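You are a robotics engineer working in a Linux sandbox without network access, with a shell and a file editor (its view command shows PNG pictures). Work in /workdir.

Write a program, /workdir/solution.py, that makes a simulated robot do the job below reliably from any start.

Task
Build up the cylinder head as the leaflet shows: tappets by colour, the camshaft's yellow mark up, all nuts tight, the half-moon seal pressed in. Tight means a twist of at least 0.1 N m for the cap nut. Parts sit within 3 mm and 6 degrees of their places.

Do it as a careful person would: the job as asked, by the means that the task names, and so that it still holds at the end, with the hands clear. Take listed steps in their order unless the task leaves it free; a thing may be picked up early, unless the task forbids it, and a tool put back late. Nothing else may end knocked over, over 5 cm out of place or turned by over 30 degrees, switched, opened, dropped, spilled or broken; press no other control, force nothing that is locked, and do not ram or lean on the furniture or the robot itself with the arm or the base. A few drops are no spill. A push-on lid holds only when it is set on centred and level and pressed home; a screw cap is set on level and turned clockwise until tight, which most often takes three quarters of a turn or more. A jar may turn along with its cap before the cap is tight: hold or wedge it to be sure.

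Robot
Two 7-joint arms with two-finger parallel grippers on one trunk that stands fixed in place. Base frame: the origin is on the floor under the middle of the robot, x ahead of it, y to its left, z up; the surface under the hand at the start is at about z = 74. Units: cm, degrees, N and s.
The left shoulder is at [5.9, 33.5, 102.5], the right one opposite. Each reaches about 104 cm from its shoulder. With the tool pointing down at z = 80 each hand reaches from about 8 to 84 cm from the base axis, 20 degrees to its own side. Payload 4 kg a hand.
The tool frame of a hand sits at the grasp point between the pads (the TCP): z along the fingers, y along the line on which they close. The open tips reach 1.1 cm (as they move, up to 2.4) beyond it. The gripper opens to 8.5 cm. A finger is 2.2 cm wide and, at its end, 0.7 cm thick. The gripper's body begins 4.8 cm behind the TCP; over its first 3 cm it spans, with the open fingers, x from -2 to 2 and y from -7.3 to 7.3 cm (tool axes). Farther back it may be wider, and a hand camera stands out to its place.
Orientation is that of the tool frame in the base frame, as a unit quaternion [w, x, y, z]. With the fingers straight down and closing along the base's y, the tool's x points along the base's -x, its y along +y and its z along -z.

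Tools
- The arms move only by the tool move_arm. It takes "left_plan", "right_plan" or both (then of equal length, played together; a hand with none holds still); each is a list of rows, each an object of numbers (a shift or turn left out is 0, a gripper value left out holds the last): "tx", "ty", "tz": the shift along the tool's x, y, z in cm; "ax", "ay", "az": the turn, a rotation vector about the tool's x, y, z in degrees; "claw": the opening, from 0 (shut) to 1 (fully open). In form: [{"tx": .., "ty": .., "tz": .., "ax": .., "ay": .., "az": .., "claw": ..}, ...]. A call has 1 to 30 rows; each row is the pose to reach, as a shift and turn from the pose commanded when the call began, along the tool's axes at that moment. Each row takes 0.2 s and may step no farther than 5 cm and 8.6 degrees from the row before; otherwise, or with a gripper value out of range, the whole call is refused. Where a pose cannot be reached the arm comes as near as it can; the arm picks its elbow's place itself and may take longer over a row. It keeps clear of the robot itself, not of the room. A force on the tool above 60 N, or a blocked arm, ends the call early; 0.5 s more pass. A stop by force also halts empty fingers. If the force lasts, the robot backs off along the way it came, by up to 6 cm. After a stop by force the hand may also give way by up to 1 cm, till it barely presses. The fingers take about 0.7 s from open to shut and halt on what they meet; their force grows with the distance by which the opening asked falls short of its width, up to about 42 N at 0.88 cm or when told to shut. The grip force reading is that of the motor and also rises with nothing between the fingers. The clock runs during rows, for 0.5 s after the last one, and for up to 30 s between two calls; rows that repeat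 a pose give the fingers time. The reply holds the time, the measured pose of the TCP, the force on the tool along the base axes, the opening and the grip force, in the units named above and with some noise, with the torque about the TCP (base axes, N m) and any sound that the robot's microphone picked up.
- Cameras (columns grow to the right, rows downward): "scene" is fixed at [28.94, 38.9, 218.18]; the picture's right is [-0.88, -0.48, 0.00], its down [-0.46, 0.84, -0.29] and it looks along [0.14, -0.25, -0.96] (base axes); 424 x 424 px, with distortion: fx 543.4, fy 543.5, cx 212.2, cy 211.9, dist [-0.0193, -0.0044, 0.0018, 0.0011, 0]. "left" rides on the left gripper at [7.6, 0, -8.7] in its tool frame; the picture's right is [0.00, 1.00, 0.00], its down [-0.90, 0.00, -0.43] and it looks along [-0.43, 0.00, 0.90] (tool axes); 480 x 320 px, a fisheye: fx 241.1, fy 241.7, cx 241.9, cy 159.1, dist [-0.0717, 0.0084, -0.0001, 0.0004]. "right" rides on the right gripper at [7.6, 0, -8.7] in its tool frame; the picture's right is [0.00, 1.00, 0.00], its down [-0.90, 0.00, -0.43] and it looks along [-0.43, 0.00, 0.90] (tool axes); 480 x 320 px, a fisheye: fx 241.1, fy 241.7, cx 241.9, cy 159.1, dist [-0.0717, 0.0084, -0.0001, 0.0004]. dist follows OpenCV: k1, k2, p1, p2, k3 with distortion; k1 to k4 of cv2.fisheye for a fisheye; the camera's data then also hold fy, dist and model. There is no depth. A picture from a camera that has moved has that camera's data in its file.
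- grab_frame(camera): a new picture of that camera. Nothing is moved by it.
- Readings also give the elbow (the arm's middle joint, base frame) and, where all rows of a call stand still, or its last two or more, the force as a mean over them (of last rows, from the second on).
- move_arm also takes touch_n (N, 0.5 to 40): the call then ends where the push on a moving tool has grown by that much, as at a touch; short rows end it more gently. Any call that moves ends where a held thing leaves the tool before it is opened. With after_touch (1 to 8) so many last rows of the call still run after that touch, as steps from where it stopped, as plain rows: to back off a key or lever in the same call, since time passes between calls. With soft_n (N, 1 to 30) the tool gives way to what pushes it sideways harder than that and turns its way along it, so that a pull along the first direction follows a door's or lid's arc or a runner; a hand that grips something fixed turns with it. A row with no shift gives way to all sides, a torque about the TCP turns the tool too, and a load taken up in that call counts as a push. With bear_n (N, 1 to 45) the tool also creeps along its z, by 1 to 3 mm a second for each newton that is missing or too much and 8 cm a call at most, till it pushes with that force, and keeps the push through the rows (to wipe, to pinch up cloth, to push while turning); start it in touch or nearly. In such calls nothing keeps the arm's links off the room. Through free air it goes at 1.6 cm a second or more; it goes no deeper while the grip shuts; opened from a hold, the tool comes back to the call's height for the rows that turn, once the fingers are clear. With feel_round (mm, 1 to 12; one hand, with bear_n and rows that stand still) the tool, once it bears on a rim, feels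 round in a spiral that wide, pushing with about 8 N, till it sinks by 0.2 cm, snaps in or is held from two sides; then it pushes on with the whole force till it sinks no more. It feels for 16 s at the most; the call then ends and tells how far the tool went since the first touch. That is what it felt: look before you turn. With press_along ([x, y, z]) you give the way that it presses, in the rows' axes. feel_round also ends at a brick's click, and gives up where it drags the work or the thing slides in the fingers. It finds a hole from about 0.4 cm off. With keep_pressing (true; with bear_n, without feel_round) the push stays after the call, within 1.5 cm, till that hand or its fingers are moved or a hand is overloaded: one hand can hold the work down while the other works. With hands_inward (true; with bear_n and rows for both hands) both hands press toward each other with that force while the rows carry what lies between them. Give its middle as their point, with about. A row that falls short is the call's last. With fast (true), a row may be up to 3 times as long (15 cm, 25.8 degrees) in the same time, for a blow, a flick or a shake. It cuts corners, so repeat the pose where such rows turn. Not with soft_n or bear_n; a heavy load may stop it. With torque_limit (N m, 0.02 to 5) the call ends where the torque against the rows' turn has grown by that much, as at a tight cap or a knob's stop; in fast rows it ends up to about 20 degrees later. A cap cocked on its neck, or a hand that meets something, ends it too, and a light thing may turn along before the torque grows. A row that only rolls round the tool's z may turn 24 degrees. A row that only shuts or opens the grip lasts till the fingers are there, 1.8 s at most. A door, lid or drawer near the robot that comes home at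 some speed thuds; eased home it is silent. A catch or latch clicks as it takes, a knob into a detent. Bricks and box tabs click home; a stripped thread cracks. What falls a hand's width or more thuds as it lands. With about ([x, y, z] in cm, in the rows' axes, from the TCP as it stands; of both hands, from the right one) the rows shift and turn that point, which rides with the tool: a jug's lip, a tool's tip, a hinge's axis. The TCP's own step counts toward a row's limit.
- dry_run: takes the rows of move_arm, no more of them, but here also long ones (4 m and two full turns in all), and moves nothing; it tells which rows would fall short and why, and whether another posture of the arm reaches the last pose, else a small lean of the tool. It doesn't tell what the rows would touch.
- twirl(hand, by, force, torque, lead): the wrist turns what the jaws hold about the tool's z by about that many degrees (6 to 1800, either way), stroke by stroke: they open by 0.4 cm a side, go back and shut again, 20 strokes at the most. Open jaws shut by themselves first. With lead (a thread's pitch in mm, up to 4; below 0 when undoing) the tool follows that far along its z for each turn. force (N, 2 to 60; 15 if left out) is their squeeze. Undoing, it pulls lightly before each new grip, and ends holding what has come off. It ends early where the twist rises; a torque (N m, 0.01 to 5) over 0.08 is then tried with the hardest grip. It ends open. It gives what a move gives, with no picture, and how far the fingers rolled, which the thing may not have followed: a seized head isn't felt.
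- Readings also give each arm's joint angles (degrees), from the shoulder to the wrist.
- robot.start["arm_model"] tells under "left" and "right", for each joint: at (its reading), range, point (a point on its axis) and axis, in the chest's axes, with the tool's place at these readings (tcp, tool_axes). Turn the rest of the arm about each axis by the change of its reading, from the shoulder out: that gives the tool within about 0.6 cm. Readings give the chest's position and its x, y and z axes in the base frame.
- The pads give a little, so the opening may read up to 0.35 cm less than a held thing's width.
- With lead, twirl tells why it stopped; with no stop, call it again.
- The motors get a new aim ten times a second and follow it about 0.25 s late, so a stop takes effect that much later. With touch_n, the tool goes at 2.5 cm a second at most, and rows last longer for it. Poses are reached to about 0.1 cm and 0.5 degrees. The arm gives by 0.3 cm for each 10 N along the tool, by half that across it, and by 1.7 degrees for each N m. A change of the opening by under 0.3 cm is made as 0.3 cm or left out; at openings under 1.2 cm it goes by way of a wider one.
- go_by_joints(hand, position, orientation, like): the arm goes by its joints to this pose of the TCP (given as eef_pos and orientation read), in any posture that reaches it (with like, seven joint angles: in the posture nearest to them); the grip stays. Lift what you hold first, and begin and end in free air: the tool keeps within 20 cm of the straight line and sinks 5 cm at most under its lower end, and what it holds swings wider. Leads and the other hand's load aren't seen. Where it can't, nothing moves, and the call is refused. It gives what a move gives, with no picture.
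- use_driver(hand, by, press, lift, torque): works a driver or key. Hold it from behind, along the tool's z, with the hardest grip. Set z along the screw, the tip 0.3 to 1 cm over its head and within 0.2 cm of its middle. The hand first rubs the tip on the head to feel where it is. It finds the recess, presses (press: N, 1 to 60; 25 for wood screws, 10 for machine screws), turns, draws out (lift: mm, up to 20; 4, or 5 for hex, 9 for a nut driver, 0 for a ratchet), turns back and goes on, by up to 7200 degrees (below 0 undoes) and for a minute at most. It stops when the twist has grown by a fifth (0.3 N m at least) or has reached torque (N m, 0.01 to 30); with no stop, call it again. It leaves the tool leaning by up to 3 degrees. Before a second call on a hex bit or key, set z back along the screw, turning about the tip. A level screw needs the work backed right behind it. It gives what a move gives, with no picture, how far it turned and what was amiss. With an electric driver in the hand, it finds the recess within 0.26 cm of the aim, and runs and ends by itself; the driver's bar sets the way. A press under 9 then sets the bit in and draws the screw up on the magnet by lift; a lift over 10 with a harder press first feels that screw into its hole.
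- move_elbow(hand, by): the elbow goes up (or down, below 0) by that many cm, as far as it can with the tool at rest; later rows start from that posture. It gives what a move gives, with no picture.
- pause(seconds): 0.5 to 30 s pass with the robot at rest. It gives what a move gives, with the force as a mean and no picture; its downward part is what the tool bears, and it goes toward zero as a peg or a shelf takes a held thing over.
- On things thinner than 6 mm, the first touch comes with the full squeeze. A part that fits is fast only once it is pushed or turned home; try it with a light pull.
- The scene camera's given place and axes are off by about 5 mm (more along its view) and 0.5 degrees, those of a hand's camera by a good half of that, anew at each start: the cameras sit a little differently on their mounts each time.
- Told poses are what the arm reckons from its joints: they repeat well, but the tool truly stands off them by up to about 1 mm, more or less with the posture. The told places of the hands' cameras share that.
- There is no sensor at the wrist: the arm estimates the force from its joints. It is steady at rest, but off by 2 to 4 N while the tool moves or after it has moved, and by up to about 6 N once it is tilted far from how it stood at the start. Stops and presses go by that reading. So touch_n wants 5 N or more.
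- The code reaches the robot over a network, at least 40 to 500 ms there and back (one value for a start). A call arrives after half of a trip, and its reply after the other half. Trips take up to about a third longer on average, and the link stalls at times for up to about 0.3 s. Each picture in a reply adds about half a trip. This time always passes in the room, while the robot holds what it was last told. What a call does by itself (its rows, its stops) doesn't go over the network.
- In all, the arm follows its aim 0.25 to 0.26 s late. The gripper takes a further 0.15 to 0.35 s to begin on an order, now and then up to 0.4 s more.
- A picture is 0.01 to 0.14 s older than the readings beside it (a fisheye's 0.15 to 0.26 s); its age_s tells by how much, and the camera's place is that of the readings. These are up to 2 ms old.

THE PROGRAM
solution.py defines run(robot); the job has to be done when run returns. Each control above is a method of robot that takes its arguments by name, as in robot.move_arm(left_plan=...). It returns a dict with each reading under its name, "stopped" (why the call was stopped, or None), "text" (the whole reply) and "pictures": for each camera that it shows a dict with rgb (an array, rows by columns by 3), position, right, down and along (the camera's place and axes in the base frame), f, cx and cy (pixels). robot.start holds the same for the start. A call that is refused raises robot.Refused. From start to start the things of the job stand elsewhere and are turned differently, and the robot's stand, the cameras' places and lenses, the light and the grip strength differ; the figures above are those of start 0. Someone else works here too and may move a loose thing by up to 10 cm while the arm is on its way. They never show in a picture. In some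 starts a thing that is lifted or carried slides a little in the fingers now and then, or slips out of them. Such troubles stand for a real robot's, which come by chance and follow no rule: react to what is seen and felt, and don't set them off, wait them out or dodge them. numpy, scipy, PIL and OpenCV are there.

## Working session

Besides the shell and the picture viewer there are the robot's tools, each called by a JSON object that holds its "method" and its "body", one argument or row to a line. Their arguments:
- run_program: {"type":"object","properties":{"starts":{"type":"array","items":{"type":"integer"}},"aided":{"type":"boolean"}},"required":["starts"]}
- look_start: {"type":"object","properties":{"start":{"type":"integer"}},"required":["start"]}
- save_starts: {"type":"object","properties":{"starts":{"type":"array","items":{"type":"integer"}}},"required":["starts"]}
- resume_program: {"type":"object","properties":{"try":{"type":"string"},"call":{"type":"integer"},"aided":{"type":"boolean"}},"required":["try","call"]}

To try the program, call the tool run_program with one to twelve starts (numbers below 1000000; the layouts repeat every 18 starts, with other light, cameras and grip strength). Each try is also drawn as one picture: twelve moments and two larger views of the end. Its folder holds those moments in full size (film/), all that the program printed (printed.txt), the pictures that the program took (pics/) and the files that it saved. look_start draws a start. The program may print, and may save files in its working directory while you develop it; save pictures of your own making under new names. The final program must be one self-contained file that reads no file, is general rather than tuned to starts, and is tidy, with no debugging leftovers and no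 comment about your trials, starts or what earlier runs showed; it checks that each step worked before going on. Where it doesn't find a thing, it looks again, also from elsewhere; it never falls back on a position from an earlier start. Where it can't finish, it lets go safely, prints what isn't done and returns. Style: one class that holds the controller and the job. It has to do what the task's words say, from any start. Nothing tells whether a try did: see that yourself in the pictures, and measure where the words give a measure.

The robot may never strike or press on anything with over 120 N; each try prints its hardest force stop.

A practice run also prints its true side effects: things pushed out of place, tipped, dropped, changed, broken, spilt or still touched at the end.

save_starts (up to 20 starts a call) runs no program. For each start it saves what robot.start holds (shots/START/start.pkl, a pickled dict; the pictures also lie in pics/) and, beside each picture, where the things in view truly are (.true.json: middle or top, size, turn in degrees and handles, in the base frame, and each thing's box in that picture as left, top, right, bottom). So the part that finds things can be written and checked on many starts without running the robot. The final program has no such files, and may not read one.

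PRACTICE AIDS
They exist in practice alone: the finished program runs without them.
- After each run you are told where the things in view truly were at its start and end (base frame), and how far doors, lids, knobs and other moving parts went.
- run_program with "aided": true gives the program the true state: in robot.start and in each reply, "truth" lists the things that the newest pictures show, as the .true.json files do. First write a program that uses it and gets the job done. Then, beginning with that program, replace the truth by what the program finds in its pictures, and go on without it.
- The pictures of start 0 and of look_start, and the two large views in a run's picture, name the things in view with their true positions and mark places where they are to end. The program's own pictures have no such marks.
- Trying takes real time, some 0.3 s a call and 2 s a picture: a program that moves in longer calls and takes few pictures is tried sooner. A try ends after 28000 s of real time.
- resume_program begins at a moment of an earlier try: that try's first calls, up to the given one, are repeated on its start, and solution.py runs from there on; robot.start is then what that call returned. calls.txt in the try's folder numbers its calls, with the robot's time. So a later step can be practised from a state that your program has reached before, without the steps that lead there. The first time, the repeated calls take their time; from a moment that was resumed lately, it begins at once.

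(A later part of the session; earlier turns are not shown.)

```bash
cd /workdir && cat p2b_parts.py p2c_shaft.py p2d_bench.py
```

```text
# ---------------------------------------------------------------- loose parts

def disc(plan, diameter):
    return cv2.getStructuringElement(cv2.MORPH_ELLIPSE, (int(diameter * plan.scale) | 1,) * 2)


def closed(plan, image, diameter):
    return cv2.morphologyEx(image.astype(np.float32), cv2.MORPH_CLOSE, disc(plan, diameter))


def spot_caps(view, plan):
    """Caps show as two black holes in a bright bar."""
    light = strength(plan.rgb, "light")
    holes = [b.point for b in blobs(plan, light < .55 * closed(plan, light, 1.5) - 12, .12, 1.3) if b.length < 1.7]
    found = []
    for a, b in combinations(holes, 2):
        if abs(flat_distance(a, b) - 2 * STUD_V) < .45:
            yaw = bearing(b - a)
            along = np.linspace(a, b, 9)[2:-2]
            left, bar, right = (np.median(strength(sample(view, along[None] + side * unit(yaw + 90)), "light"))
                                for side in (-1.45, 0, 1.45))
            if bar > 1.25 * max(left, right) or bar > 1.6 * min(left, right) and bar > 1.05 * max(left, right):
                found.append(Record(point=(a + b) / 2, yaw=yaw))
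    return found


def spot(view, plan, kind):
    """What looks like a part of this kind in a plan view, each with its point and yaw."""
    if kind == "cap":
        return spot_caps(view, plan)
    if kind == "nut":
        mask = closed(plan, colour_mask(plan.rgb, "brass"), 1.1) > .5
        return [b for b in blobs(plan, mask, 1.2, 5.5) if b.width > 1.1 and b.length < 3.6]
    if kind == "seal":
        return [b for b in blobs(plan, colour_mask(plan.rgb, "orange"), 2.5, 12) if b.length < 5.5]
    if kind == "camshaft":
        return [b for b in blobs(plan, colour_mask(plan.rgb, "yellow"), .35, 3.5) if b.length < 4.5]
    return [b for b in blobs(plan, colour_mask(plan.rgb, kind), 2, 6) if b.length < 1.5 * b.width]


def measure_tappet(view, part):
    top = fit_circle(view, part.point, DISC_RADIUS[part.kind], part.kind)
    size = top.radius / DISC_RADIUS[part.kind]
    if top.support > .7 and abs(size - 1) < .15 and top.contrast > 8:
        return Record(point=top.point, yaw=part.yaw, size=size)


def measure_hole(view, point, kind):
    """Fits the black hole of a cap or nut that lies within a centimetre of this point."""
    plan = plan_view(view, point, 1.9, 20)
    light = strength(plan.rgb, "light")
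    depth = gaussian_filter(closed(plan, light, 1.3) - light, 4)
    pits = (depth == cv2.dilate(depth, disc(plan, .6))) & (np.linalg.norm(plan.points - point, axis=2) < 1.1)
    holes = [fit_circle(view, pit, HOLE_RADIUS[kind], "dark") for pit in plan.points[pits][np.argsort(-depth[pits])[:3]]]
    holes = [hole for hole in holes if hole.support > .7 and abs(hole.radius - HOLE_RADIUS[kind]) < .1 and hole.contrast > 8]
    return max(holes, key=lambda hole: hole.support + hole.contrast / 200, default=None)


def measure_cap(view, part):
    holes = [measure_hole(view, part.point + side * STUD_V * unit(part.yaw), "cap") for side in (-1, 1)]
    if all(holes):
        a, b = (hole.point for hole in holes)
        size = flat_distance(a, b) / (2 * STUD_V)
        if abs(size - 1) < .1:
            return Record(point=(a + b) / 2, yaw=bearing(b - a), size=size)


def measure_nut(view, part):
    """The yaw is that of a corner of the hexagon."""
    hole = measure_hole(view, part.point, "nut")
    if hole:
        angles = np.arange(0, 360, 5)
        ring = np.array([[hole.point + radius * unit(a) for a in angles] for radius in (.74, .8, .86, .92)])
        wave = strength(sample(view, ring), "light").sum(0) @ np.exp(6j * np.radians(angles))
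        return Record(point=hole.point, yaw=np.degrees(np.angle(wave)) / 6, size=hole.radius / HOLE_RADIUS["nut"])


def edge_offsets(view, points, way, colour, reach=.5):
    """How far from each point, along `way`, a colour ends, and how sharply."""
    steps = np.linspace(-reach, reach, 21)
    index, fall = steepest_falls(strength(sample(view, np.asarray(points)[:, None] + steps[:, None] * way), colour))
    return np.interp(index, np.arange(len(steps)), steps), fall


def measure_held_nut(view, part):
    """Between the fingers a nut's hole shows badly, so this goes by its top's far corner and its flange's near edge."""
    toward = unit(part.yaw + 60 * round(wrap(bearing(view.place - part.point) - part.yaw) / 60))
    sideways = np.outer((-.15, 0, .15), np.cross(UP, toward))
    far, far_fall = edge_offsets(view, part.point - .71 * toward + sideways, -toward, "brass")
    near, near_fall = edge_offsets(view, part.point + .87 * toward - 1.35 * UP + sideways, toward, "brass")
    if min(np.median(far_fall), np.median(near_fall)) > 1:
        far, near = np.median(far), np.median(near)
        return Record(point=part.point + (near - far) / 2 * toward, yaw=part.yaw, size=1 + (near + far) / 2.4)


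def measure_seal(view, part):
    """Goes by the long edge of the seal's top that is farther from the camera, as its belly shows on the near side."""
    length, width, _ = SIZE["seal"]
    point, yaw = part.point, part.yaw
    for reach in (1., .6, .3):
        along, across = unit(yaw), unit(yaw + 90)
        away = -across if (view.place - point) @ across > 0 else across
        stations = np.linspace(-1.3, 1.3, 9)
        offsets, fall = edge_offsets(view, point + width / 2 * away + np.outer(stations, along), away, "orange", reach)
        slope, shift = np.polyfit(stations, offsets, 1, w=fall.clip(.01))
        point, yaw = point + shift * away, yaw + np.degrees(np.arctan(slope)) * (away @ across)
        ends = [edge_offsets(view, [point + .65 * away + side * length / 2 * unit(yaw)], side * unit(yaw), "orange", reach)[0][0]
                for side in (-1, 1)]
        point = point + (ends[1] - ends[0]) / 2 * unit(yaw)
    size = 1 + sum(ends) / length
    if np.median(fall) > 1.5 and np.std(offsets) < .06 and abs(size - 1) < .12:
        return Record(point=point, yaw=yaw, size=size)


def measure(view, part):
    """The exact place and yaw of a part that stands near its point, and how large it looks there; or None."""
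    return {"cap": measure_cap, "nut": measure_nut, "seal": measure_seal}.get(part.kind, measure_tappet)(view, part)


def match_sights(sights, lowest, highest):
    """Points between two heights at which several views see a thing; sights are (view, thing seen)."""
    if len(sights) < 2:
        return []
    heights = np.arange(lowest, highest + .1, .25)
    tracks = np.array([slide_to_height(view, np.tile(seen.point, (len(heights), 1)), heights) for view, seen in sights])
    unused, found = np.ones(len(sights), bool), []
    while unused.sum() >= 2:
        gaps = np.linalg.norm(tracks[:, None] - tracks[None], axis=3)
        agreement = np.clip(1 - gaps / .7, 0, None) * (unused[:, None] & unused)[..., None]
        first, level = np.unravel_index(agreement.sum(1).argmax(), agreement.shape[1:])
        group = [sights[k] for k in np.flatnonzero(agreement[first, :, level])]
        unused &= gaps[first, :, level] > 1.1
        if len(group) < 2:
            break
        if max(flat_distance(a.place, b.place) for (a, _), (b, _) in combinations(group, 2)) > 6:
            point = crossing([(view.place, seen.point) for view, seen in group])
            _, steepest = min(group, key=lambda sight: flat_distance(sight[0].place, point))
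            if lowest < point[2] < highest:
                found.append(Record(point=point, yaw=steepest.yaw, votes=len(group)))
    return found


# ---------------------------------------------------------------- the camshaft

def shaft_axes(shaft):
    """Along the shaft toward its flange, level across it, and upward."""
    across = unit(shaft.yaw + 90)
    along = turn(-shaft.pitch * across) @ unit(shaft.yaw)
    return along, across, np.cross(along, across)


def shaft_outline(view, shaft, shifts):
    """How plainly both edges of the bare shaft show, for each station along it and each shift sideways."""
    along, across, _ = shaft_axes(shaft)
    stations = shaft.point + SHAFT_BARE[:, None] * along
    normal = np.cross(along, shaft.point - view.place)
    normal /= np.linalg.norm(normal)
    offsets = np.arange(shifts[0] - 1.9, shifts[-1] + 1.9, .05)
    strip = np.log(np.clip(sample(view, stations[:, None] + offsets[:, None] * normal), 0, None) + 20)
    edges = np.linalg.norm(gaussian_filter1d(strip, 1.5, axis=1, order=1), axis=2)
    edges = edges / (edges + .06) * in_picture(view, stations)[:, None]
    left, right, far_left, far_right = (np.array([np.interp(shifts * (normal @ across) + d, offsets, row) for row in edges])
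                                        for d in (-SHAFT_RADIUS, SHAFT_RADIUS, -1.6, 1.6))
    return np.sqrt(left * right) - .25 * (far_left + far_right)


def fit_shaft(views, shaft, reach):
    """The shaft moved sideways onto its outline in views from above, with a score for how plain that is."""
    shifts = np.arange(-reach, reach + .01, .025)
    share = (SHAFT_BARE - SHAFT_TIP) / (SHAFT_MARK - SHAFT_TIP)
    at_tip, at_flange = np.indices((len(shifts),) * 2)
    picks = np.rint(at_tip[..., None] * (1 - share) + at_flange[..., None] * share).astype(int)
    outline = np.mean([shaft_outline(view, shaft, shifts) for view in views], axis=0)
    lines = gaussian_filter(outline[np.arange(len(share)), picks].mean(2), 1.5)
    best = np.unravel_index(lines.argmax(), lines.shape)
    slope, shift = np.polyfit([SHAFT_TIP, SHAFT_MARK], shifts[list(best)], 1)
    return changed(shaft, point=shaft.point + shift * unit(shaft.yaw + 90), yaw=shaft.yaw + np.degrees(slope), score=lines[best])


def fit_mark(views, shaft):
    """The roll of the yellow mark about the shaft's axis and its shift along it, or None if it isn't seen."""
    along, across, upward = shaft_axes(shaft)
    bar = [(u, w, FLANGE_RADIUS) for u in np.linspace(-.5, .5, 7) for w in np.linspace(-.35, .35, 5)]
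    bar += [(-.55, w, r) for r in np.linspace(1.3, 2.2, 3) for w in np.linspace(-.35, .35, 5)]
    bar = np.array(bar) @ [along, across, upward]
    roll, shift = 0., 0.
    for rolls, shifts in ((np.arange(-108, 109, 6), np.arange(-1.5, 1.6, .25)), (np.arange(-9, 9.1, .5), np.arange(-.4, .41, .025))):
        rolled = np.array([bar @ turn((roll + r) * along).T for r in rolls])
        points = shaft.point + rolled[:, None] + (SHAFT_MARK + shift + shifts)[:, None, None] * along
        points = points.reshape(-1, len(bar), 3)
        yellow = 0
        for view in views:
            rgb = sample(view, points)
            yellow = yellow + (np.clip(strength(rgb, "yellow") / np.maximum(rgb[..., 0], 60) - .2, 0, 1) * in_picture(view, points)).mean(1)
        yellow = gaussian_filter(yellow.reshape(len(rolls), len(shifts)), 1.)
        i, j = np.unravel_index(yellow.argmax(), yellow.shape)
        roll, shift = roll + rolls[i], shift + shifts[j]
    return Record(roll=roll, shift=shift, score=yellow[i, j] / len(views)) if yellow[i, j] > .08 else None


def shaft_from_mark(views, mark):
    """The camshaft's rough pose from its yellow mark, by trying each direction for it."""
    flange_z, pitch = (REST_Z, 0.) if mark[2] > REST_Z + 1.4 else (TABLE_Z + 2.3, 1.5)
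    views = sorted((v for v in views if in_picture(v, mark, 10, True)), key=lambda v: np.linalg.norm(v.place - mark))[:6]
    best = None
    for yaw in np.arange(0, 360, 1.5):
        shaft = new_part("camshaft", None, yaw, pitch=pitch)
        shaft.point = at_height(mark, flange_z) - SHAFT_MARK * shaft_axes(shaft)[0]
        scores = sorted(shaft_outline(view, shaft, np.arange(-.6, .61, .1)).mean(0).max() for view in views)
        shaft.score = float(np.mean(scores[-3:]))
        if best is None or shaft.score > best.score:
            best = shaft
    return best


# ---------------------------------------------------------------- the bench

def box(point, yaw, length, width, lean=0.):
    """An obstacle, given by the middle of its top face. With lean, its top stands off across its length."""
    return Record(point=np.array(point, float), yaw=yaw, half=np.array([length, width]) / 2, lean=lean)


def clearance(points, boxes):
    """The least distance to the boxes for each set of points; below zero where one lies inside."""
    least = np.full(points.shape[:-2], np.inf)
    for b in boxes:
        offset = points - b.point
        across = offset @ unit(b.yaw + 90) - b.lean * (points[..., 2] - TABLE_Z)
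        excess = np.stack([np.abs(offset @ unit(b.yaw)) - b.half[0], np.abs(across) - b.half[1], offset[..., 2]], -1)
        distance = np.linalg.norm(np.maximum(excess, 0), axis=-1) + np.minimum(excess.max(-1), 0)
        least = np.minimum(least, distance.min(-1))
    return least


def map_bench(views):
    """Which cells of the bench top show bare mat, wood and white paper."""
    plans = [plan_view(view, np.array([60., 0., TABLE_Z]), 75, 2) for view in views]
    points = plans[0].points
    seen = np.array([in_picture(view, points, 8, True) & (np.linalg.norm(points - view.place, axis=2) < 58) for view in views])
    light = np.array([strength(plan.rgb, "light") for plan in plans])
    level = np.percentile(light[seen], 30)
    grey = np.array([np.ptp(plan.rgb, axis=2) for plan in plans]) < .2 * light + 5
    wood = np.array([colour_mask(sample(view, points + 1.5 * UP), "wood") for view in views])

    def share(mask):
        return (mask & seen).sum(0) / np.maximum(seen.sum(0), 1)

    mat = share(grey & (light < 1.55 * level))
    return Record(points=points, scale=2, valid=seen.any(0), mat=mat > .3,
                  wood=share(wood) > .5, paper=(share(light > 1.8 * level) > .5) & (mat < .3))


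def wooden_holders(bench):
    """The tray, the camshaft's rest and the seal's stand."""
    found = []
    for blob in blobs(bench, closed(bench, bench.wood, 3.5) > .5, 4, 400):
        (x, y), (length, width), yaw = cv2.minAreaRect(blob.points[:, :2].astype(np.float32))
        found.append(box((x, y, 78.5 if max(length, width) > 2 * min(length, width) + 4 else 76.2), yaw, length - .4, width - .4))
    return found


def leaflet(bench, head):
    """The leaflet's stand, from the longest straight edge at which paper begins behind the head."""
    u, v = np.meshgrid(np.arange(-45, 45, .5), np.arange(10, 36, .25), indexing="ij")
    points = on_head(head, u[..., None], v[..., None], TABLE_Z)
    cells = ((points - bench.points[0, 0]) * bench.scale).astype(np.float32)
    paper = cv2.morphologyEx(closed(bench, bench.paper, 2), cv2.MORPH_OPEN, disc(bench, 2.5))
    paper = cv2.remap(paper, cells[..., 0], cells[..., 1], cv2.INTER_LINEAR) > .5
    edge = points[np.arange(len(u)), paper.argmax(1)][paper.any(1)]
    best = edge[:0]
    for a, b in zip(edge, edge[25:]):
        near = edge[np.abs((edge - a) @ unit(bearing(b - a) + 90)) < .7]
        best = near if len(near) > len(best) else best
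    if len(best) < 30:
        return []
    yaw = bearing(best[0] - best[-1])
    return [box(at_height((best[0] + best[-1]) / 2 + 9.5 * unit(yaw + 90), 101), yaw, flat_distance(best[0], best[-1]) + 2, 20, .45)]


def part_box(part):
    if part.kind == "camshaft":
        return box(part.point - 2.2 * unit(part.yaw) + FLANGE_RADIUS * UP, part.yaw, 32, 4.4)
    length, width, height = np.abs(turn([part.roll, 0, 0])) @ SIZE[part.kind]
    return box(middle_of(part) + height / 2 * UP, part.yaw, length, width)


def head_boxes(head):
    """The head's floor, walls, clamps, saddles and studs."""
    length, width = HEAD_HALF
    blocks = [(0, 0, FLOOR_Z, 2 * length, 2 * width)]
    for side in (-1, 1):
        blocks += [(0, side * (width - .4), RIM_Z, 2 * length, .8), (side * (length - .4), 0, RIM_Z, .8, 2 * width),
                   (side * 10.5, 0, 77.5, 4, 18.4)]
        blocks += [(u, side * STUD_V, STUD_Z, .75, .75) for u in SADDLES]
    blocks += [(u, 0, RIM_Z, 1.8, 7.4) for u in SADDLES]
    return [box(on_head(head, u, v, z), head.yaw + 90, along, across) for u, v, z, along, across in blocks]


# ---------------------------------------------------------------- grips

# For each kind: headings from the part's yaw, width, and how far the tips go below the part's point.
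# The first grip of a kind, with the tool upright, is the one with which it is fitted.
GRIPS = {"red": [(range(0, 360, 15), 2.7, .7)], "blue": [(range(0, 360, 15), 3., .7)], "camshaft": [((0, 180), 2.2, .9)],
         "cap": [((90, 270), 7.4, 1.5), ((0, 180), 1.8, 1.3)], "nut": [(range(0, 360, 60), 1.5, .95)],
         "seal": [((90, 270), 3.7, .65), ((0, 180), 1.6, .95)]}
JAW_MARGIN = 1.


def grips(part):
    """The ways to hold a part, each with the tool's axes and TCP in the part's frame."""
    return list(righting_grips(part.kind, part.roll) if is_fallen(part) else upright_grips(part.kind))


def upright_grips(kind):
    slants = [(0, 0.)] if kind == "camshaft" else product((0, 10, -10, 20, -20, 30, -30), (0., .5, -.5))
    for (tilt, shift), (number, (headings, width, depth)) in product(slants, enumerate(GRIPS[kind])):
        fitting = number == 0 and tilt == 0 and shift == 0
        depth += .25 if kind in TAPPETS and not fitting else 0
        spare = .15 if kind in ("nut", "cap") else .4
        beyond = min(depth / 2, (depth / 2 + spare - 1.1 * np.sin(np.radians(abs(tilt)))) / np.cos(np.radians(tilt)))
        for heading in headings:
            axes = tool_axes(heading, tilt)
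            point = axes @ [shift, 0, beyond - tip_reach(width)] - depth / 2 * UP
            yield Record(axes=axes, point=point, width=width, heading=heading, fitting=fitting, release=0.,
                         cost=abs(tilt) / 100 + abs(shift) / 2, key=(number, heading, tilt))


def righting_grips(kind, roll):
    """Grips across a fallen part's length. `release` is the roll nearest to upright in which it can be set down."""
    length, width, height = SIZE[kind]
    depth, frame = .6 if kind == "seal" else height / 2, turn([roll, 0, 0])
    above_ground = depth if abs(roll) > 135 else width / 2
    for heading, tilt in product((90, 270), (0, 15, -15, 25, -25, 40, -40)):
        shift = .5 * np.sign(tilt)
        beyond = min(.7, (above_ground - .12 - .6 * np.sin(np.radians(abs(tilt)))) / np.cos(np.radians(tilt)))
        axes = frame.T @ tool_axes(heading, tilt)
        release = next(r for r in (0, 15, -15, 90, -90, 180) if (turn([r, 0, 0]) @ axes)[2, 2] < -np.cos(np.radians(51)))
        yield Record(axes=axes, point=axes @ [shift, 0, beyond - tip_reach(length)] - depth * UP, width=length, heading=heading,
                     fitting=False, release=release, cost=abs(release) / 60 + abs(tilt) / 400, key=(roll, heading, tilt))


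def grip_pose(part, grip, back=0.):
    """The tool's pose for a grip, drawn back along the fingers."""
    frame = part_axes(part)
    axes = frame @ grip.axes
    return part.point + frame @ grip.point - back * axes[:, 2], axes


def gripper_points(opening):
    """Points on the underside of the fingers, their links, the gripper's body and its camera, in the tool's frame."""
    tip, half = tip_reach(opening), opening / 2
    patches = [(-1.1, 1.1, half, half + .7 + .19 * up, tip - up) for up in (0, 1.2, 2.4, 3.6)]
    patches += [(-2, 2, half, half + 3.2, tip - up) for up in (4, 6)]
    patches += [(-2, 2, 0, max(6.6, half + 3.1), -7.3), (-6, -2, 0, 2.5, -8), (6.4, 9.3, 0, 1.5, -8.3),
                (-3.8, 3.8, 0, 3.8, -10), (-6, 9.3, 0, 5, -13), (-6, 7, 0, 5.5, -18), (-5.5, 5.5, 0, 5.5, -25)]
    return np.array([(x, side * y, z) for x0, x1, y0, y1, z in patches for x in np.linspace(x0, x1, 3)
                     for y in np.linspace(y0, y1, 2 + int(y1 - y0) // 2) for side in (-1, 1)])


def carried(points, poses):
    """Points of the tool's frame at each of the poses."""
    return np.array([point + points @ axes.T for point, axes in poses])
```

```bash
cd /workdir && cat p3_robot.py
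```

```text
class Mishap(Exception):
    """A try at a step went wrong; it may be made again."""


class Trouble(Exception):
    """A step cannot be done."""


class HeadBuilder:
    """Controls both arms and builds up the cylinder head."""

    def __init__(self, robot):
        self.robot = robot
        self.reading = robot.start
        chest = np.array(robot.start["chest position"], float)
        self.shoulder = {hand: chest + robot.start["arm_model"][hand]["point"][1] for hand in HANDS}
        self.mount = {hand: np.zeros(6) for hand in HANDS}
        self.balance = {hand: colour_balance(robot.start["pictures"][hand]) for hand in HANDS}
        self.parked = set()
        self.head, self.head_for = None, {}
        self.bench, self.holders, self.leaflet = None, [], []
        self.loose, self.held = [], None
        self.steps = leaflet_steps()

    # ------------------------------------------------------------ arms

    def pose(self, hand):
        w, x, y, z = self.reading[hand + "_orientation"]
        return np.array(self.reading[hand + "_eef_pos"], float), Rotation.from_quat([x, y, z, w]).as_matrix()

    def opening(self, hand):
        return self.reading[hand + "_opening"]

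    def outward(self, hand, point):
        return bearing(point - self.shoulder[hand])

    def wrist(self, point, axes):
        return point - WRIST_TO_TCP * axes[:, 2]

    def wrist_roll(self, hand, point, axes):
        """The roll that the wrist needs for a pose: 0 with the camera outward, 180 at the joint's limit."""
        return wrap(heading_and_swing(axes)[0] - self.outward(hand, self.wrist(point, axes)))

    def present_roll(self, hand):
        joint = -SIDE[hand] * self.reading[hand + "_joint angles"][6]
        return joint + wrap(self.wrist_roll(hand, *self.pose(hand)) - joint)

    def reachable(self, hand, point, axes, spare=0.):
        """Whether the arm can take a pose with its elbow up, clear of the trunk and with every joint within its range."""
        arm = self.wrist(point, axes) - self.shoulder[hand]
        length = np.linalg.norm(arm)
        if not ARM_REACH[0] + spare < length < ARM_REACH[1] - spare or SIDE[hand] * bearing(arm) < -62:
            return False
        bend = np.degrees(np.arccos((FOREARM ** 2 + length ** 2 - UPPER_ARM ** 2) / (2 * FOREARM * length)))
        slope = np.radians(np.degrees(np.arcsin(arm[2] / length)) - bend)
        forearm = np.cos(slope) * unit(bearing(arm)) + np.sin(slope) * UP
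        wrist_bend = np.degrees(np.arccos(forearm @ axes[:, 2]))
        return wrist_bend < 110 and abs(self.wrist_roll(hand, point, axes)) < 165

    def within_reach(self, hand, point, axes):
        """The point, drawn toward the shoulder if the arm is too short for it."""
        arm = self.wrist(point, axes) - self.shoulder[hand]
        excess = np.hypot(arm[0], arm[1]) - np.sqrt(ARM_REACH[1] ** 2 - arm[2] ** 2)
        return point - max(excess, 0) * unit(bearing(arm))

    def play(self, hand, poses, opening=None, **options):
        """Runs through poses given in the base frame, in as few calls as may be. Tells if it was stopped."""
        while poses:
            start, axes = self.pose(hand)
            rows = []
            for point, target in poses[:30]:
                swing = turn_of(axes.T @ target)
                if rows and np.linalg.norm(swing) > 160:
                    break
                row = dict(zip(("tx", "ty", "tz", "ax", "ay", "az"), np.r_[axes.T @ (point - start), swing].tolist()))
                if opening is not None:
                    row["claw"] = min(opening / FULL_OPENING, 1.)
                rows.append(row)
            self.reading = self.robot.move_arm(**{hand + "_plan": rows}, **options)
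            self.notice_loss()
            if self.reading["stopped"]:
                return True
            poses = poses[len(rows):]
            if poses:
                poses = line(self.pose(hand), poses[0], 4.5)[:-1] + poses
        return False

    def notice_loss(self):
        """Notices from the fingers' opening that the held part has slipped out."""
        hold = self.held
        if hold and (self.opening(hold.hand) < hold.opening - .4 or "left the" in str(self.reading["stopped"])):
            self.held = None
            note("NOTE lost", self.pose(hold.hand)[0], self.reading["stopped"], self.reading.get("heard"), self.opening(hold.hand))
            self.look(hold.hand)
            raise Mishap(f"the {hold.part.kind} has slipped out of the fingers")

    def move(self, hand, point, axes=None, step=3., opening=None):
        start = self.pose(hand)
        if self.play(hand, line(start, (point, start[1] if axes is None else axes), step), opening):
            raise Mishap(f"a move of the {hand} arm was stopped: {self.reading['stopped']}")

    def feel(self, hand, point, axes=None, step=.25, force=7.):
        """Moves till the tool touches something. Tells if it did."""
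        start = self.pose(hand)
        return self.play(hand, line(start, (point, start[1] if axes is None else axes), step), touch_n=force)

    def draw_back(self, hand, distance):
        point, axes = self.pose(hand)
        self.move(hand, point - distance * axes[:, 2], step=2.)

    def set_jaws(self, hand, opening):
        self.play(hand, [self.pose(hand)], opening)

    def route(self, hand, point, axes, step, turn_step):
        """Up, across clear of the leaflet with the wrist turning the way that its joint allows, and down."""
        start, end = self.pose(hand), (point, axes)
        above_start, above_end = ((self.within_reach(hand, at_height(p, max(TRAVEL_Z, p[2])), a), a) for p, a in (start, end))
        swept = wrap(self.outward(hand, point) - self.outward(hand, start[0]))
        wanted = self.wrist_roll(hand, *end) - self.present_roll(hand) + swept
        spin = wanted + wrap(heading_and_swing(axes)[0] - heading_and_swing(start[1])[0] - wanted)
        for bow in (0, 5, 10, 15, 20):
            across = line(above_start, above_end, step / (1 + bow / 10), turn_step, spin)
            bows = bow * np.sin(np.linspace(0, np.pi, len(across) + 1))[1:]
            across = [(self.within_reach(hand, p - b * unit(0), a), a) for (p, a), b in zip(across, bows)]
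            gaps = clearance(carried(gripper_points(FULL_OPENING), [above_start] + across), self.leaflet)
            if len(across) < 4 or gaps.min() >= min(3, gaps[0] - .5, gaps[-1] - .5):
                break
        up = line(start, above_start, 4.) + [above_start] if above_start[0][2] > start[0][2] + .3 else []
        down = [above_end] + line(above_end, end, 4.) if above_end[0][2] > point[2] + .3 else []
        return up + across + down

    def go(self, hand, point, axes, opening=None):
        brisk = self.held is None
        poses = self.route(hand, point, axes, *((8., 16.) if brisk else (3.5, 7.)))
        if self.play(hand, poses, opening, fast=brisk):
            raise Mishap(f"the {hand} arm was stopped on its way: {self.reading['stopped']}")

    def travel(self, hand, point, axes, opening=None):
        """Takes a hand to a pose over the bench, with the other one out of its way."""
        self.park(HANDS[hand == "left"])
        if self.held is None and self.twisted(hand):
            self.park(hand)
        self.parked.discard(hand)
        self.go(hand, point, axes, opening)
        if abs(self.reading[hand + "_joint angles"][2]) > 45:
            self.reading = self.robot.move_elbow(hand=hand, by=20)
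        if np.linalg.norm(self.pose(hand)[0] - point) > 1.5:
            raise Mishap(f"the {hand} arm fell short")

    def twisted(self, hand):
        """Whether the arm has drifted far from its plain posture with the elbow up."""
        joints = self.reading[hand + "_joint angles"]
        return abs(joints[0] + SIDE[hand] * self.outward(hand, self.wrist(*self.pose(hand)))) > 85 or abs(joints[4]) > 120

    def park(self, hand):
        if hand in self.parked and not self.twisted(hand):
            return
        point, axes = np.array([38., 62 * SIDE[hand], 103.]), tool_axes(-20 * SIDE[hand])
        self.go(hand, point, axes)
        if self.twisted(hand):
            x, y, z, w = Rotation.from_matrix(axes).as_quat()
            self.reading = self.robot.go_by_joints(hand=hand, position=point.tolist(), orientation=[w, x, y, z],
                                                   like=[-42, 17, 0, 91, 0, 72, 62])
        self.parked.add(hand)

    # ------------------------------------------------------------ looking

    def look(self, hand):
        self.reading = self.robot.pause(seconds=.6)
        self.notice_loss()
        picture = self.robot.grab_frame(camera=hand)["pictures"][hand]
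        return make_view(picture, self.mount[hand], self.balance[hand])

    def viewpoint(self, hand, target, distance, heading, tilt):
        """A pose that aims the camera at a target, as near to this tilt and distance as the arm takes with ease."""
        best, least = None, np.inf
        obstacles = self.leaflet + head_boxes(self.head) if self.bench else []
        lowest = TABLE_Z + HOVER if self.bench else TRAVEL_Z - 2
        for slant, further, pull in product(range(-10, 56, 5), (0, 5, 10), (0, 5, 10, 20, -5, -10, -20)):
            cost = abs(slant - tilt) + 2 * further + 4 * abs(pull)
            axes = tool_axes(heading, slant)
            sight = axes @ turn([0, -CAMERA_TILT, 0]) @ UP
            point = target - (distance + further) * sight - axes @ CAMERA_IN_TOOL - pull * unit(self.outward(hand, target))
            arm = self.wrist(point, axes) - self.shoulder[hand]
            if cost < least and point[2] > lowest and np.hypot(arm[0], arm[1]) > 27 + .4 * arm[2] and self.reachable(hand, point, axes, 1.):
                if clearance(carried(gripper_points(FULL_OPENING), [(point, axes)]), obstacles)[0] > 3:
                    best, least = (point, axes), cost
        return best

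    def look_at(self, hand, target, distance, heading=None, tilt=CAMERA_TILT):
        """A view of a target, in a list that is empty if the arm can't get one."""
        pose = self.viewpoint(hand, target, distance, self.outward(hand, target) if heading is None else heading, tilt)
        if pose is None:
            return []
        self.travel(hand, *pose, FULL_OPENING)
        return [self.look(hand)]

    def look_round(self, target, distance):
        """Slanting views of a place from all sides."""
        for hand in sorted(HANDS, key=lambda hand: -SIDE[hand] * target[1]):
            views = [view for roll, tilt in ((135, -10), (70, -10), (0, -10), (0, 55), (-70, -10), (-135, -10))
                     for view in self.look_at(hand, target, distance, self.outward(hand, target) + roll, tilt)]
            if len(views) >= 4:
                break
        return views

    def locate_head(self):
        views = [make_view(self.robot.start["pictures"][hand], balance=self.balance[hand]) for hand in HANDS]
        for hand, x, y in (("right", 55, -5), ("left", 55, 10), ("right", 45, -15), ("left", 65, 0), ("left", 45, 15), (None, 0, 0)):
            self.head = find_head(views)
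            if self.head:
                return
            views += self.look_at(hand, np.array([x, y, TABLE_Z]), 44) if hand else []
        raise Trouble("the head was not found")

    def overview(self, hand):
        """Views from high up of the hand's half of the bench."""
        side, views = SIDE[hand], []
        for u, v in ((6, -15), (4, 11), (23, 10), (42, 17), (45, -6), (25, -12)):
            target = on_head(self.head, u * side, v, TABLE_Z)
            views += self.look_at(hand, target, 42, self.outward(hand, target) + 15 * side)
        return views

    def calibrate(self, hand, views):
        """Learns how the hand's camera sits, and where this arm finds the head, from views of the dots."""
        side = SIDE[hand]
        stations = ((2, 25, 130, 0), (1, 25, 60, 0), (0, 27, 0, 25), (2, 25, -50, 0), (3, 25, -125, 0),
                    (0, 30, 90, 15), (0, 30, -90, 15), (5, 32, 20, 10), (-4, 28, 30, 20))
        sightings = [(view, see_dots(view, self.head)) for view in views]
        for count, (u, distance, roll, tilt) in enumerate(stations, 1):
            target = on_head(self.head, u * side, DOT_V, FLOOR_Z)
            for view in self.look_at(hand, target, distance, self.outward(hand, target) + roll * side, tilt):
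                sightings.append((view, see_dots(view, self.head)))
            if count >= 5 and sum(len(dots) >= 2 for _, dots in sightings[len(views):]) >= 5:
                mount, head, error = fit_mount(sightings, self.head)
                if error < .6:
                    self.mount[hand], self.head_for[hand], self.head = mount, head, head
                    return [remounted(view, mount) for view, _ in sightings]
        raise Trouble(f"the {hand} camera could not be calibrated")

    def survey(self):
        """Finds the head, what stands around it and the loose parts."""
        self.locate_head()
        self.take_stock([view for hand in ("right", "left") for view in self.calibrate(hand, self.overview(hand))])

    def take_stock(self, views):
        self.bench = map_bench(views)
        self.holders, self.leaflet = wooden_holders(self.bench), self.leaflet or leaflet(self.bench, self.head)
        self.list_parts(views)

    def list_parts(self, views):
        """Lists the parts that are not yet fitted."""
        plans = [plan_view(view, at_height(view.place, TABLE_Z + 2.2), 38, 7) for view in views]
        missing = {seat.kind for step in self.steps for seat in step if not seat.done}
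        self.loose = []
        for kind in sorted(missing, key=lambda kind: kind != "camshaft"):
            sights = [(view, seen) for view, plan in zip(views, plans) for seen in spot(view, plan, kind)]
            found = [thing for thing in match_sights(sights, TABLE_Z - 1, TABLE_Z + 6.5) if self.lies_free(thing.point)]
            if kind == "camshaft":
                shafts = [shaft_from_mark(views, thing.point) for thing in sorted(found, key=lambda thing: -thing.point[2])[:3]]
                self.loose += sorted(shafts, key=lambda shaft: shaft.score)[-1:]
            else:
                self.loose += [part for part in (self.standing(kind, thing) for thing in found) if part]

    def forget(self, part):
        self.loose = [other for other in self.loose if other is not part]

    def lies_free(self, point):
        """Whether a thing seen here is neither a picture on the leaflet nor a gleam on the head or the camshaft."""
        shafts = [part_box(part) for part in self.loose if part.kind == "camshaft"]
        return clearance(point[None], self.leaflet + head_boxes(self.head)[:1] + shafts) > 0

    def standing(self, kind, thing):
        """A part that stands where a thing was seen, on the bench or in its holder; None if it is too high for that."""
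        top = TABLE_Z + SIZE[kind][2]
        if clearance(at_height(thing.point, TABLE_Z)[None], self.holders) < -1.3:
            top += HOLDER_LIFT.get(kind, 0)
        if thing.point[2] < top + 1:
            return new_part(kind, at_height(thing.point, top), thing.yaw)

    def find_again(self, view, part):
        """Brings a part's place up to date from a view from above. It may have been moved."""
        plan = plan_view(view, part.point, 14, 10)
        others = [other for other in self.loose if other is not part and other.kind == part.kind]
        for seen in sorted(spot(view, plan, part.kind), key=lambda seen: flat_distance(seen.point, part.point)):
            guess = self.standing(part.kind, seen) if flat_distance(seen.point, part.point) > 1.5 else changed(part, yaw=seen.yaw)
            if guess is None or not self.lies_free(guess.point) or any(flat_distance(seen.point, o.point) < 1.3 for o in others):
                continue
            below_top = .6 if part.kind == "nut" else 0.
            guess.point = slide_to_height(view, seen.point, guess.point[2] - below_top) + below_top * UP
            exact = measure(view, guess)
            if exact:
                part.point, part.yaw = exact.point, exact.yaw
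                return
        self.forget(part)
        raise Mishap(f"the {part.kind} is no longer where it was seen")

    def examine_shaft(self, hand, shaft):
        """Measures the loose camshaft's pose and the roll of its mark."""
        heading = self.head.yaw + wrap(shaft.yaw + 90 - self.head.yaw, 180)
        along = shaft_axes(shaft)[0]
        views = self.look_at(hand, shaft.point + 11 * along, 26, heading) + self.look_at(hand, shaft.point - 2 * along, 27, heading)
        fit, mark = shaft, None
        for reach in (1.5, .5) if views else ():
            fit = fit_shaft(views, fit, reach)
            mark = fit_mark(views, fit)
            if mark:
                fit.point = fit.point + mark.shift * shaft_axes(fit)[0]
        if mark is None or fit.score < .25:
            self.forget(shaft)
            raise Mishap("the camshaft is no longer where it was seen")
        shaft.point, shaft.yaw, shaft.roll = fit.point, fit.yaw, mark.roll

    # ------------------------------------------------------------ planning

    def obstacles(self, part):
        """All that the gripper must keep off when it takes this part."""
        holders = [b for b in self.holders if clearance(at_height(part.point, TABLE_Z)[None], [b]) > -1.3]
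        if part.kind == "seal" and len(holders) < len(self.holders):
            holders.append(box(part.point - .1 * UP, part.yaw, 5.5, .4))
        return head_boxes(self.head) + self.leaflet + holders + [part_box(other) for other in self.loose if other is not part]

    def rate_grips(self, hand, part, ways, obstacles):
        """The grips that a hand can reach and see into, each with its room to spare and a score."""
        ways = [grip for grip in ways if all(self.reachable(hand, *grip_pose(part, grip, back), .5) for back in (0, HOVER))]
        near = [b for b in obstacles if clearance(part.point[None], [b]) < 28]
        tall = [b for b in near if b.point[2] > part.point[2] + 2]
        rated = []
        for width in {grip.width for grip in ways}:
            alike = [grip for grip in ways if grip.width == width]
            body = gripper_points(min(width + JAW_MARGIN, FULL_OPENING))
            swept = np.concatenate([body - back * UP for back in (0, HOVER / 2, HOVER)])
            rooms = clearance(carried(swept, [grip_pose(part, grip) for grip in alike]), near)
            cameras = carried(CAMERA_IN_TOOL[None], [grip_pose(part, grip, 2) for grip in alike])[:, 0]
            ends = [part.point + side * (STUD_V if part.kind == "cap" else 0) * unit(part.yaw) for side in (-1, 1)]
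            sights = clearance(np.concatenate([np.linspace(end, cameras, 12)[2:] for end in ends]).swapaxes(0, 1), tall)
            for grip, room, sight in zip(alike, rooms, sights):
                point, axes = grip_pose(part, grip)
                roll = abs(self.wrist_roll(hand, point, axes))
                score = min(room, 1.2) - grip.cost - roll / 600 - (roll > 145) * .3
                if room > 0 and sight > .7:
                    rated.append(Record(hand=hand, part=part, grip=grip, room=room, score=score))
        return rated

    def fitting_hands(self, seat):
        return [hand for hand in HANDS if self.reachable(hand, on_head(self.head, seat.u, seat.v, 93.), tool_axes(0), .8)]

    def choose_grasp(self, seat, parts, hands=HANDS):
        """The best grasp that leads straight to the seat, or else the best with which to bring a part nearer."""
        fitters, options = self.fitting_hands(seat), []
        for direct in (True, False):
            for part, hand in product(parts, hands):
                if direct and hand not in fitters:
                    continue
                ways = [grip for grip in grips(part) if (grip.fitting or not direct) and (hand, grip.key) not in part.failed]
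                options += self.rate_grips(hand, part, ways, self.obstacles(part))
            options = [option for option in options if option.room > .3 or not direct]
            if options:
                own_side = lambda option: .1 * SIDE[option.hand] * np.sign(option.part.point[1])
                return changed(max(options, key=lambda option: option.score + own_side(option)), direct=direct)
        raise Trouble(f"no {seat.kind} can be gripped")

    def choose_spot(self, hold, takers, avoid=()):
        """A pose in which to set the held part down on bare mat, from which one of the takers can go on with it."""
        bench, kind, roll = self.bench, hold.part.kind, hold.grip.release
        bare = cv2.distanceTransform(bench.mat.astype(np.uint8), cv2.DIST_L2, 5) / bench.scale
        spots = bench.points[::4, ::4][bare[::4, ::4] > 3]
        spots = spots[head_coordinates(self.head, spots)[1] > -20]
        obstacles = self.obstacles(changed(hold.part, point=np.zeros(3)))
        room = clearance(spots[:, None], obstacles + [box(point, 0, 2, 2) for point in avoid])
        worth = np.minimum(room, 4 + SIZE[kind][0] / 2) - np.linalg.norm(spots - self.pose(hold.hand)[0], axis=1) / 40
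        heading = heading_and_swing(turn([roll, 0, 0]) @ hold.grip.axes)[0]
        onward = [grip for grip in grips(new_part(kind, None, 0., roll)) if grip.fitting or abs(grip.release) < abs(roll) - 45]
        for place in spots[np.argsort(-worth)]:
            near = [hand for hand in takers if self.reachable(hand, at_height(place, 88), tool_axes(self.outward(hand, place)), 1.5)]
            for wrist in (0, 45, -45, 90, -90, 135, -135) if near else ():
                part = resting(kind, place, self.outward(hold.hand, place) + wrist - heading, roll)
                settled = part if is_fallen(part) else resting(kind, place, part.yaw)
                if any(option.room > 1 for option in self.rate_grips(hold.hand, part, [hold.grip], obstacles)) and \
                        any(option.room > 1 for hand in near for option in self.rate_grips(hand, settled, onward, obstacles)):
                    return part
        raise Trouble("there is no free spot on the bench")
```

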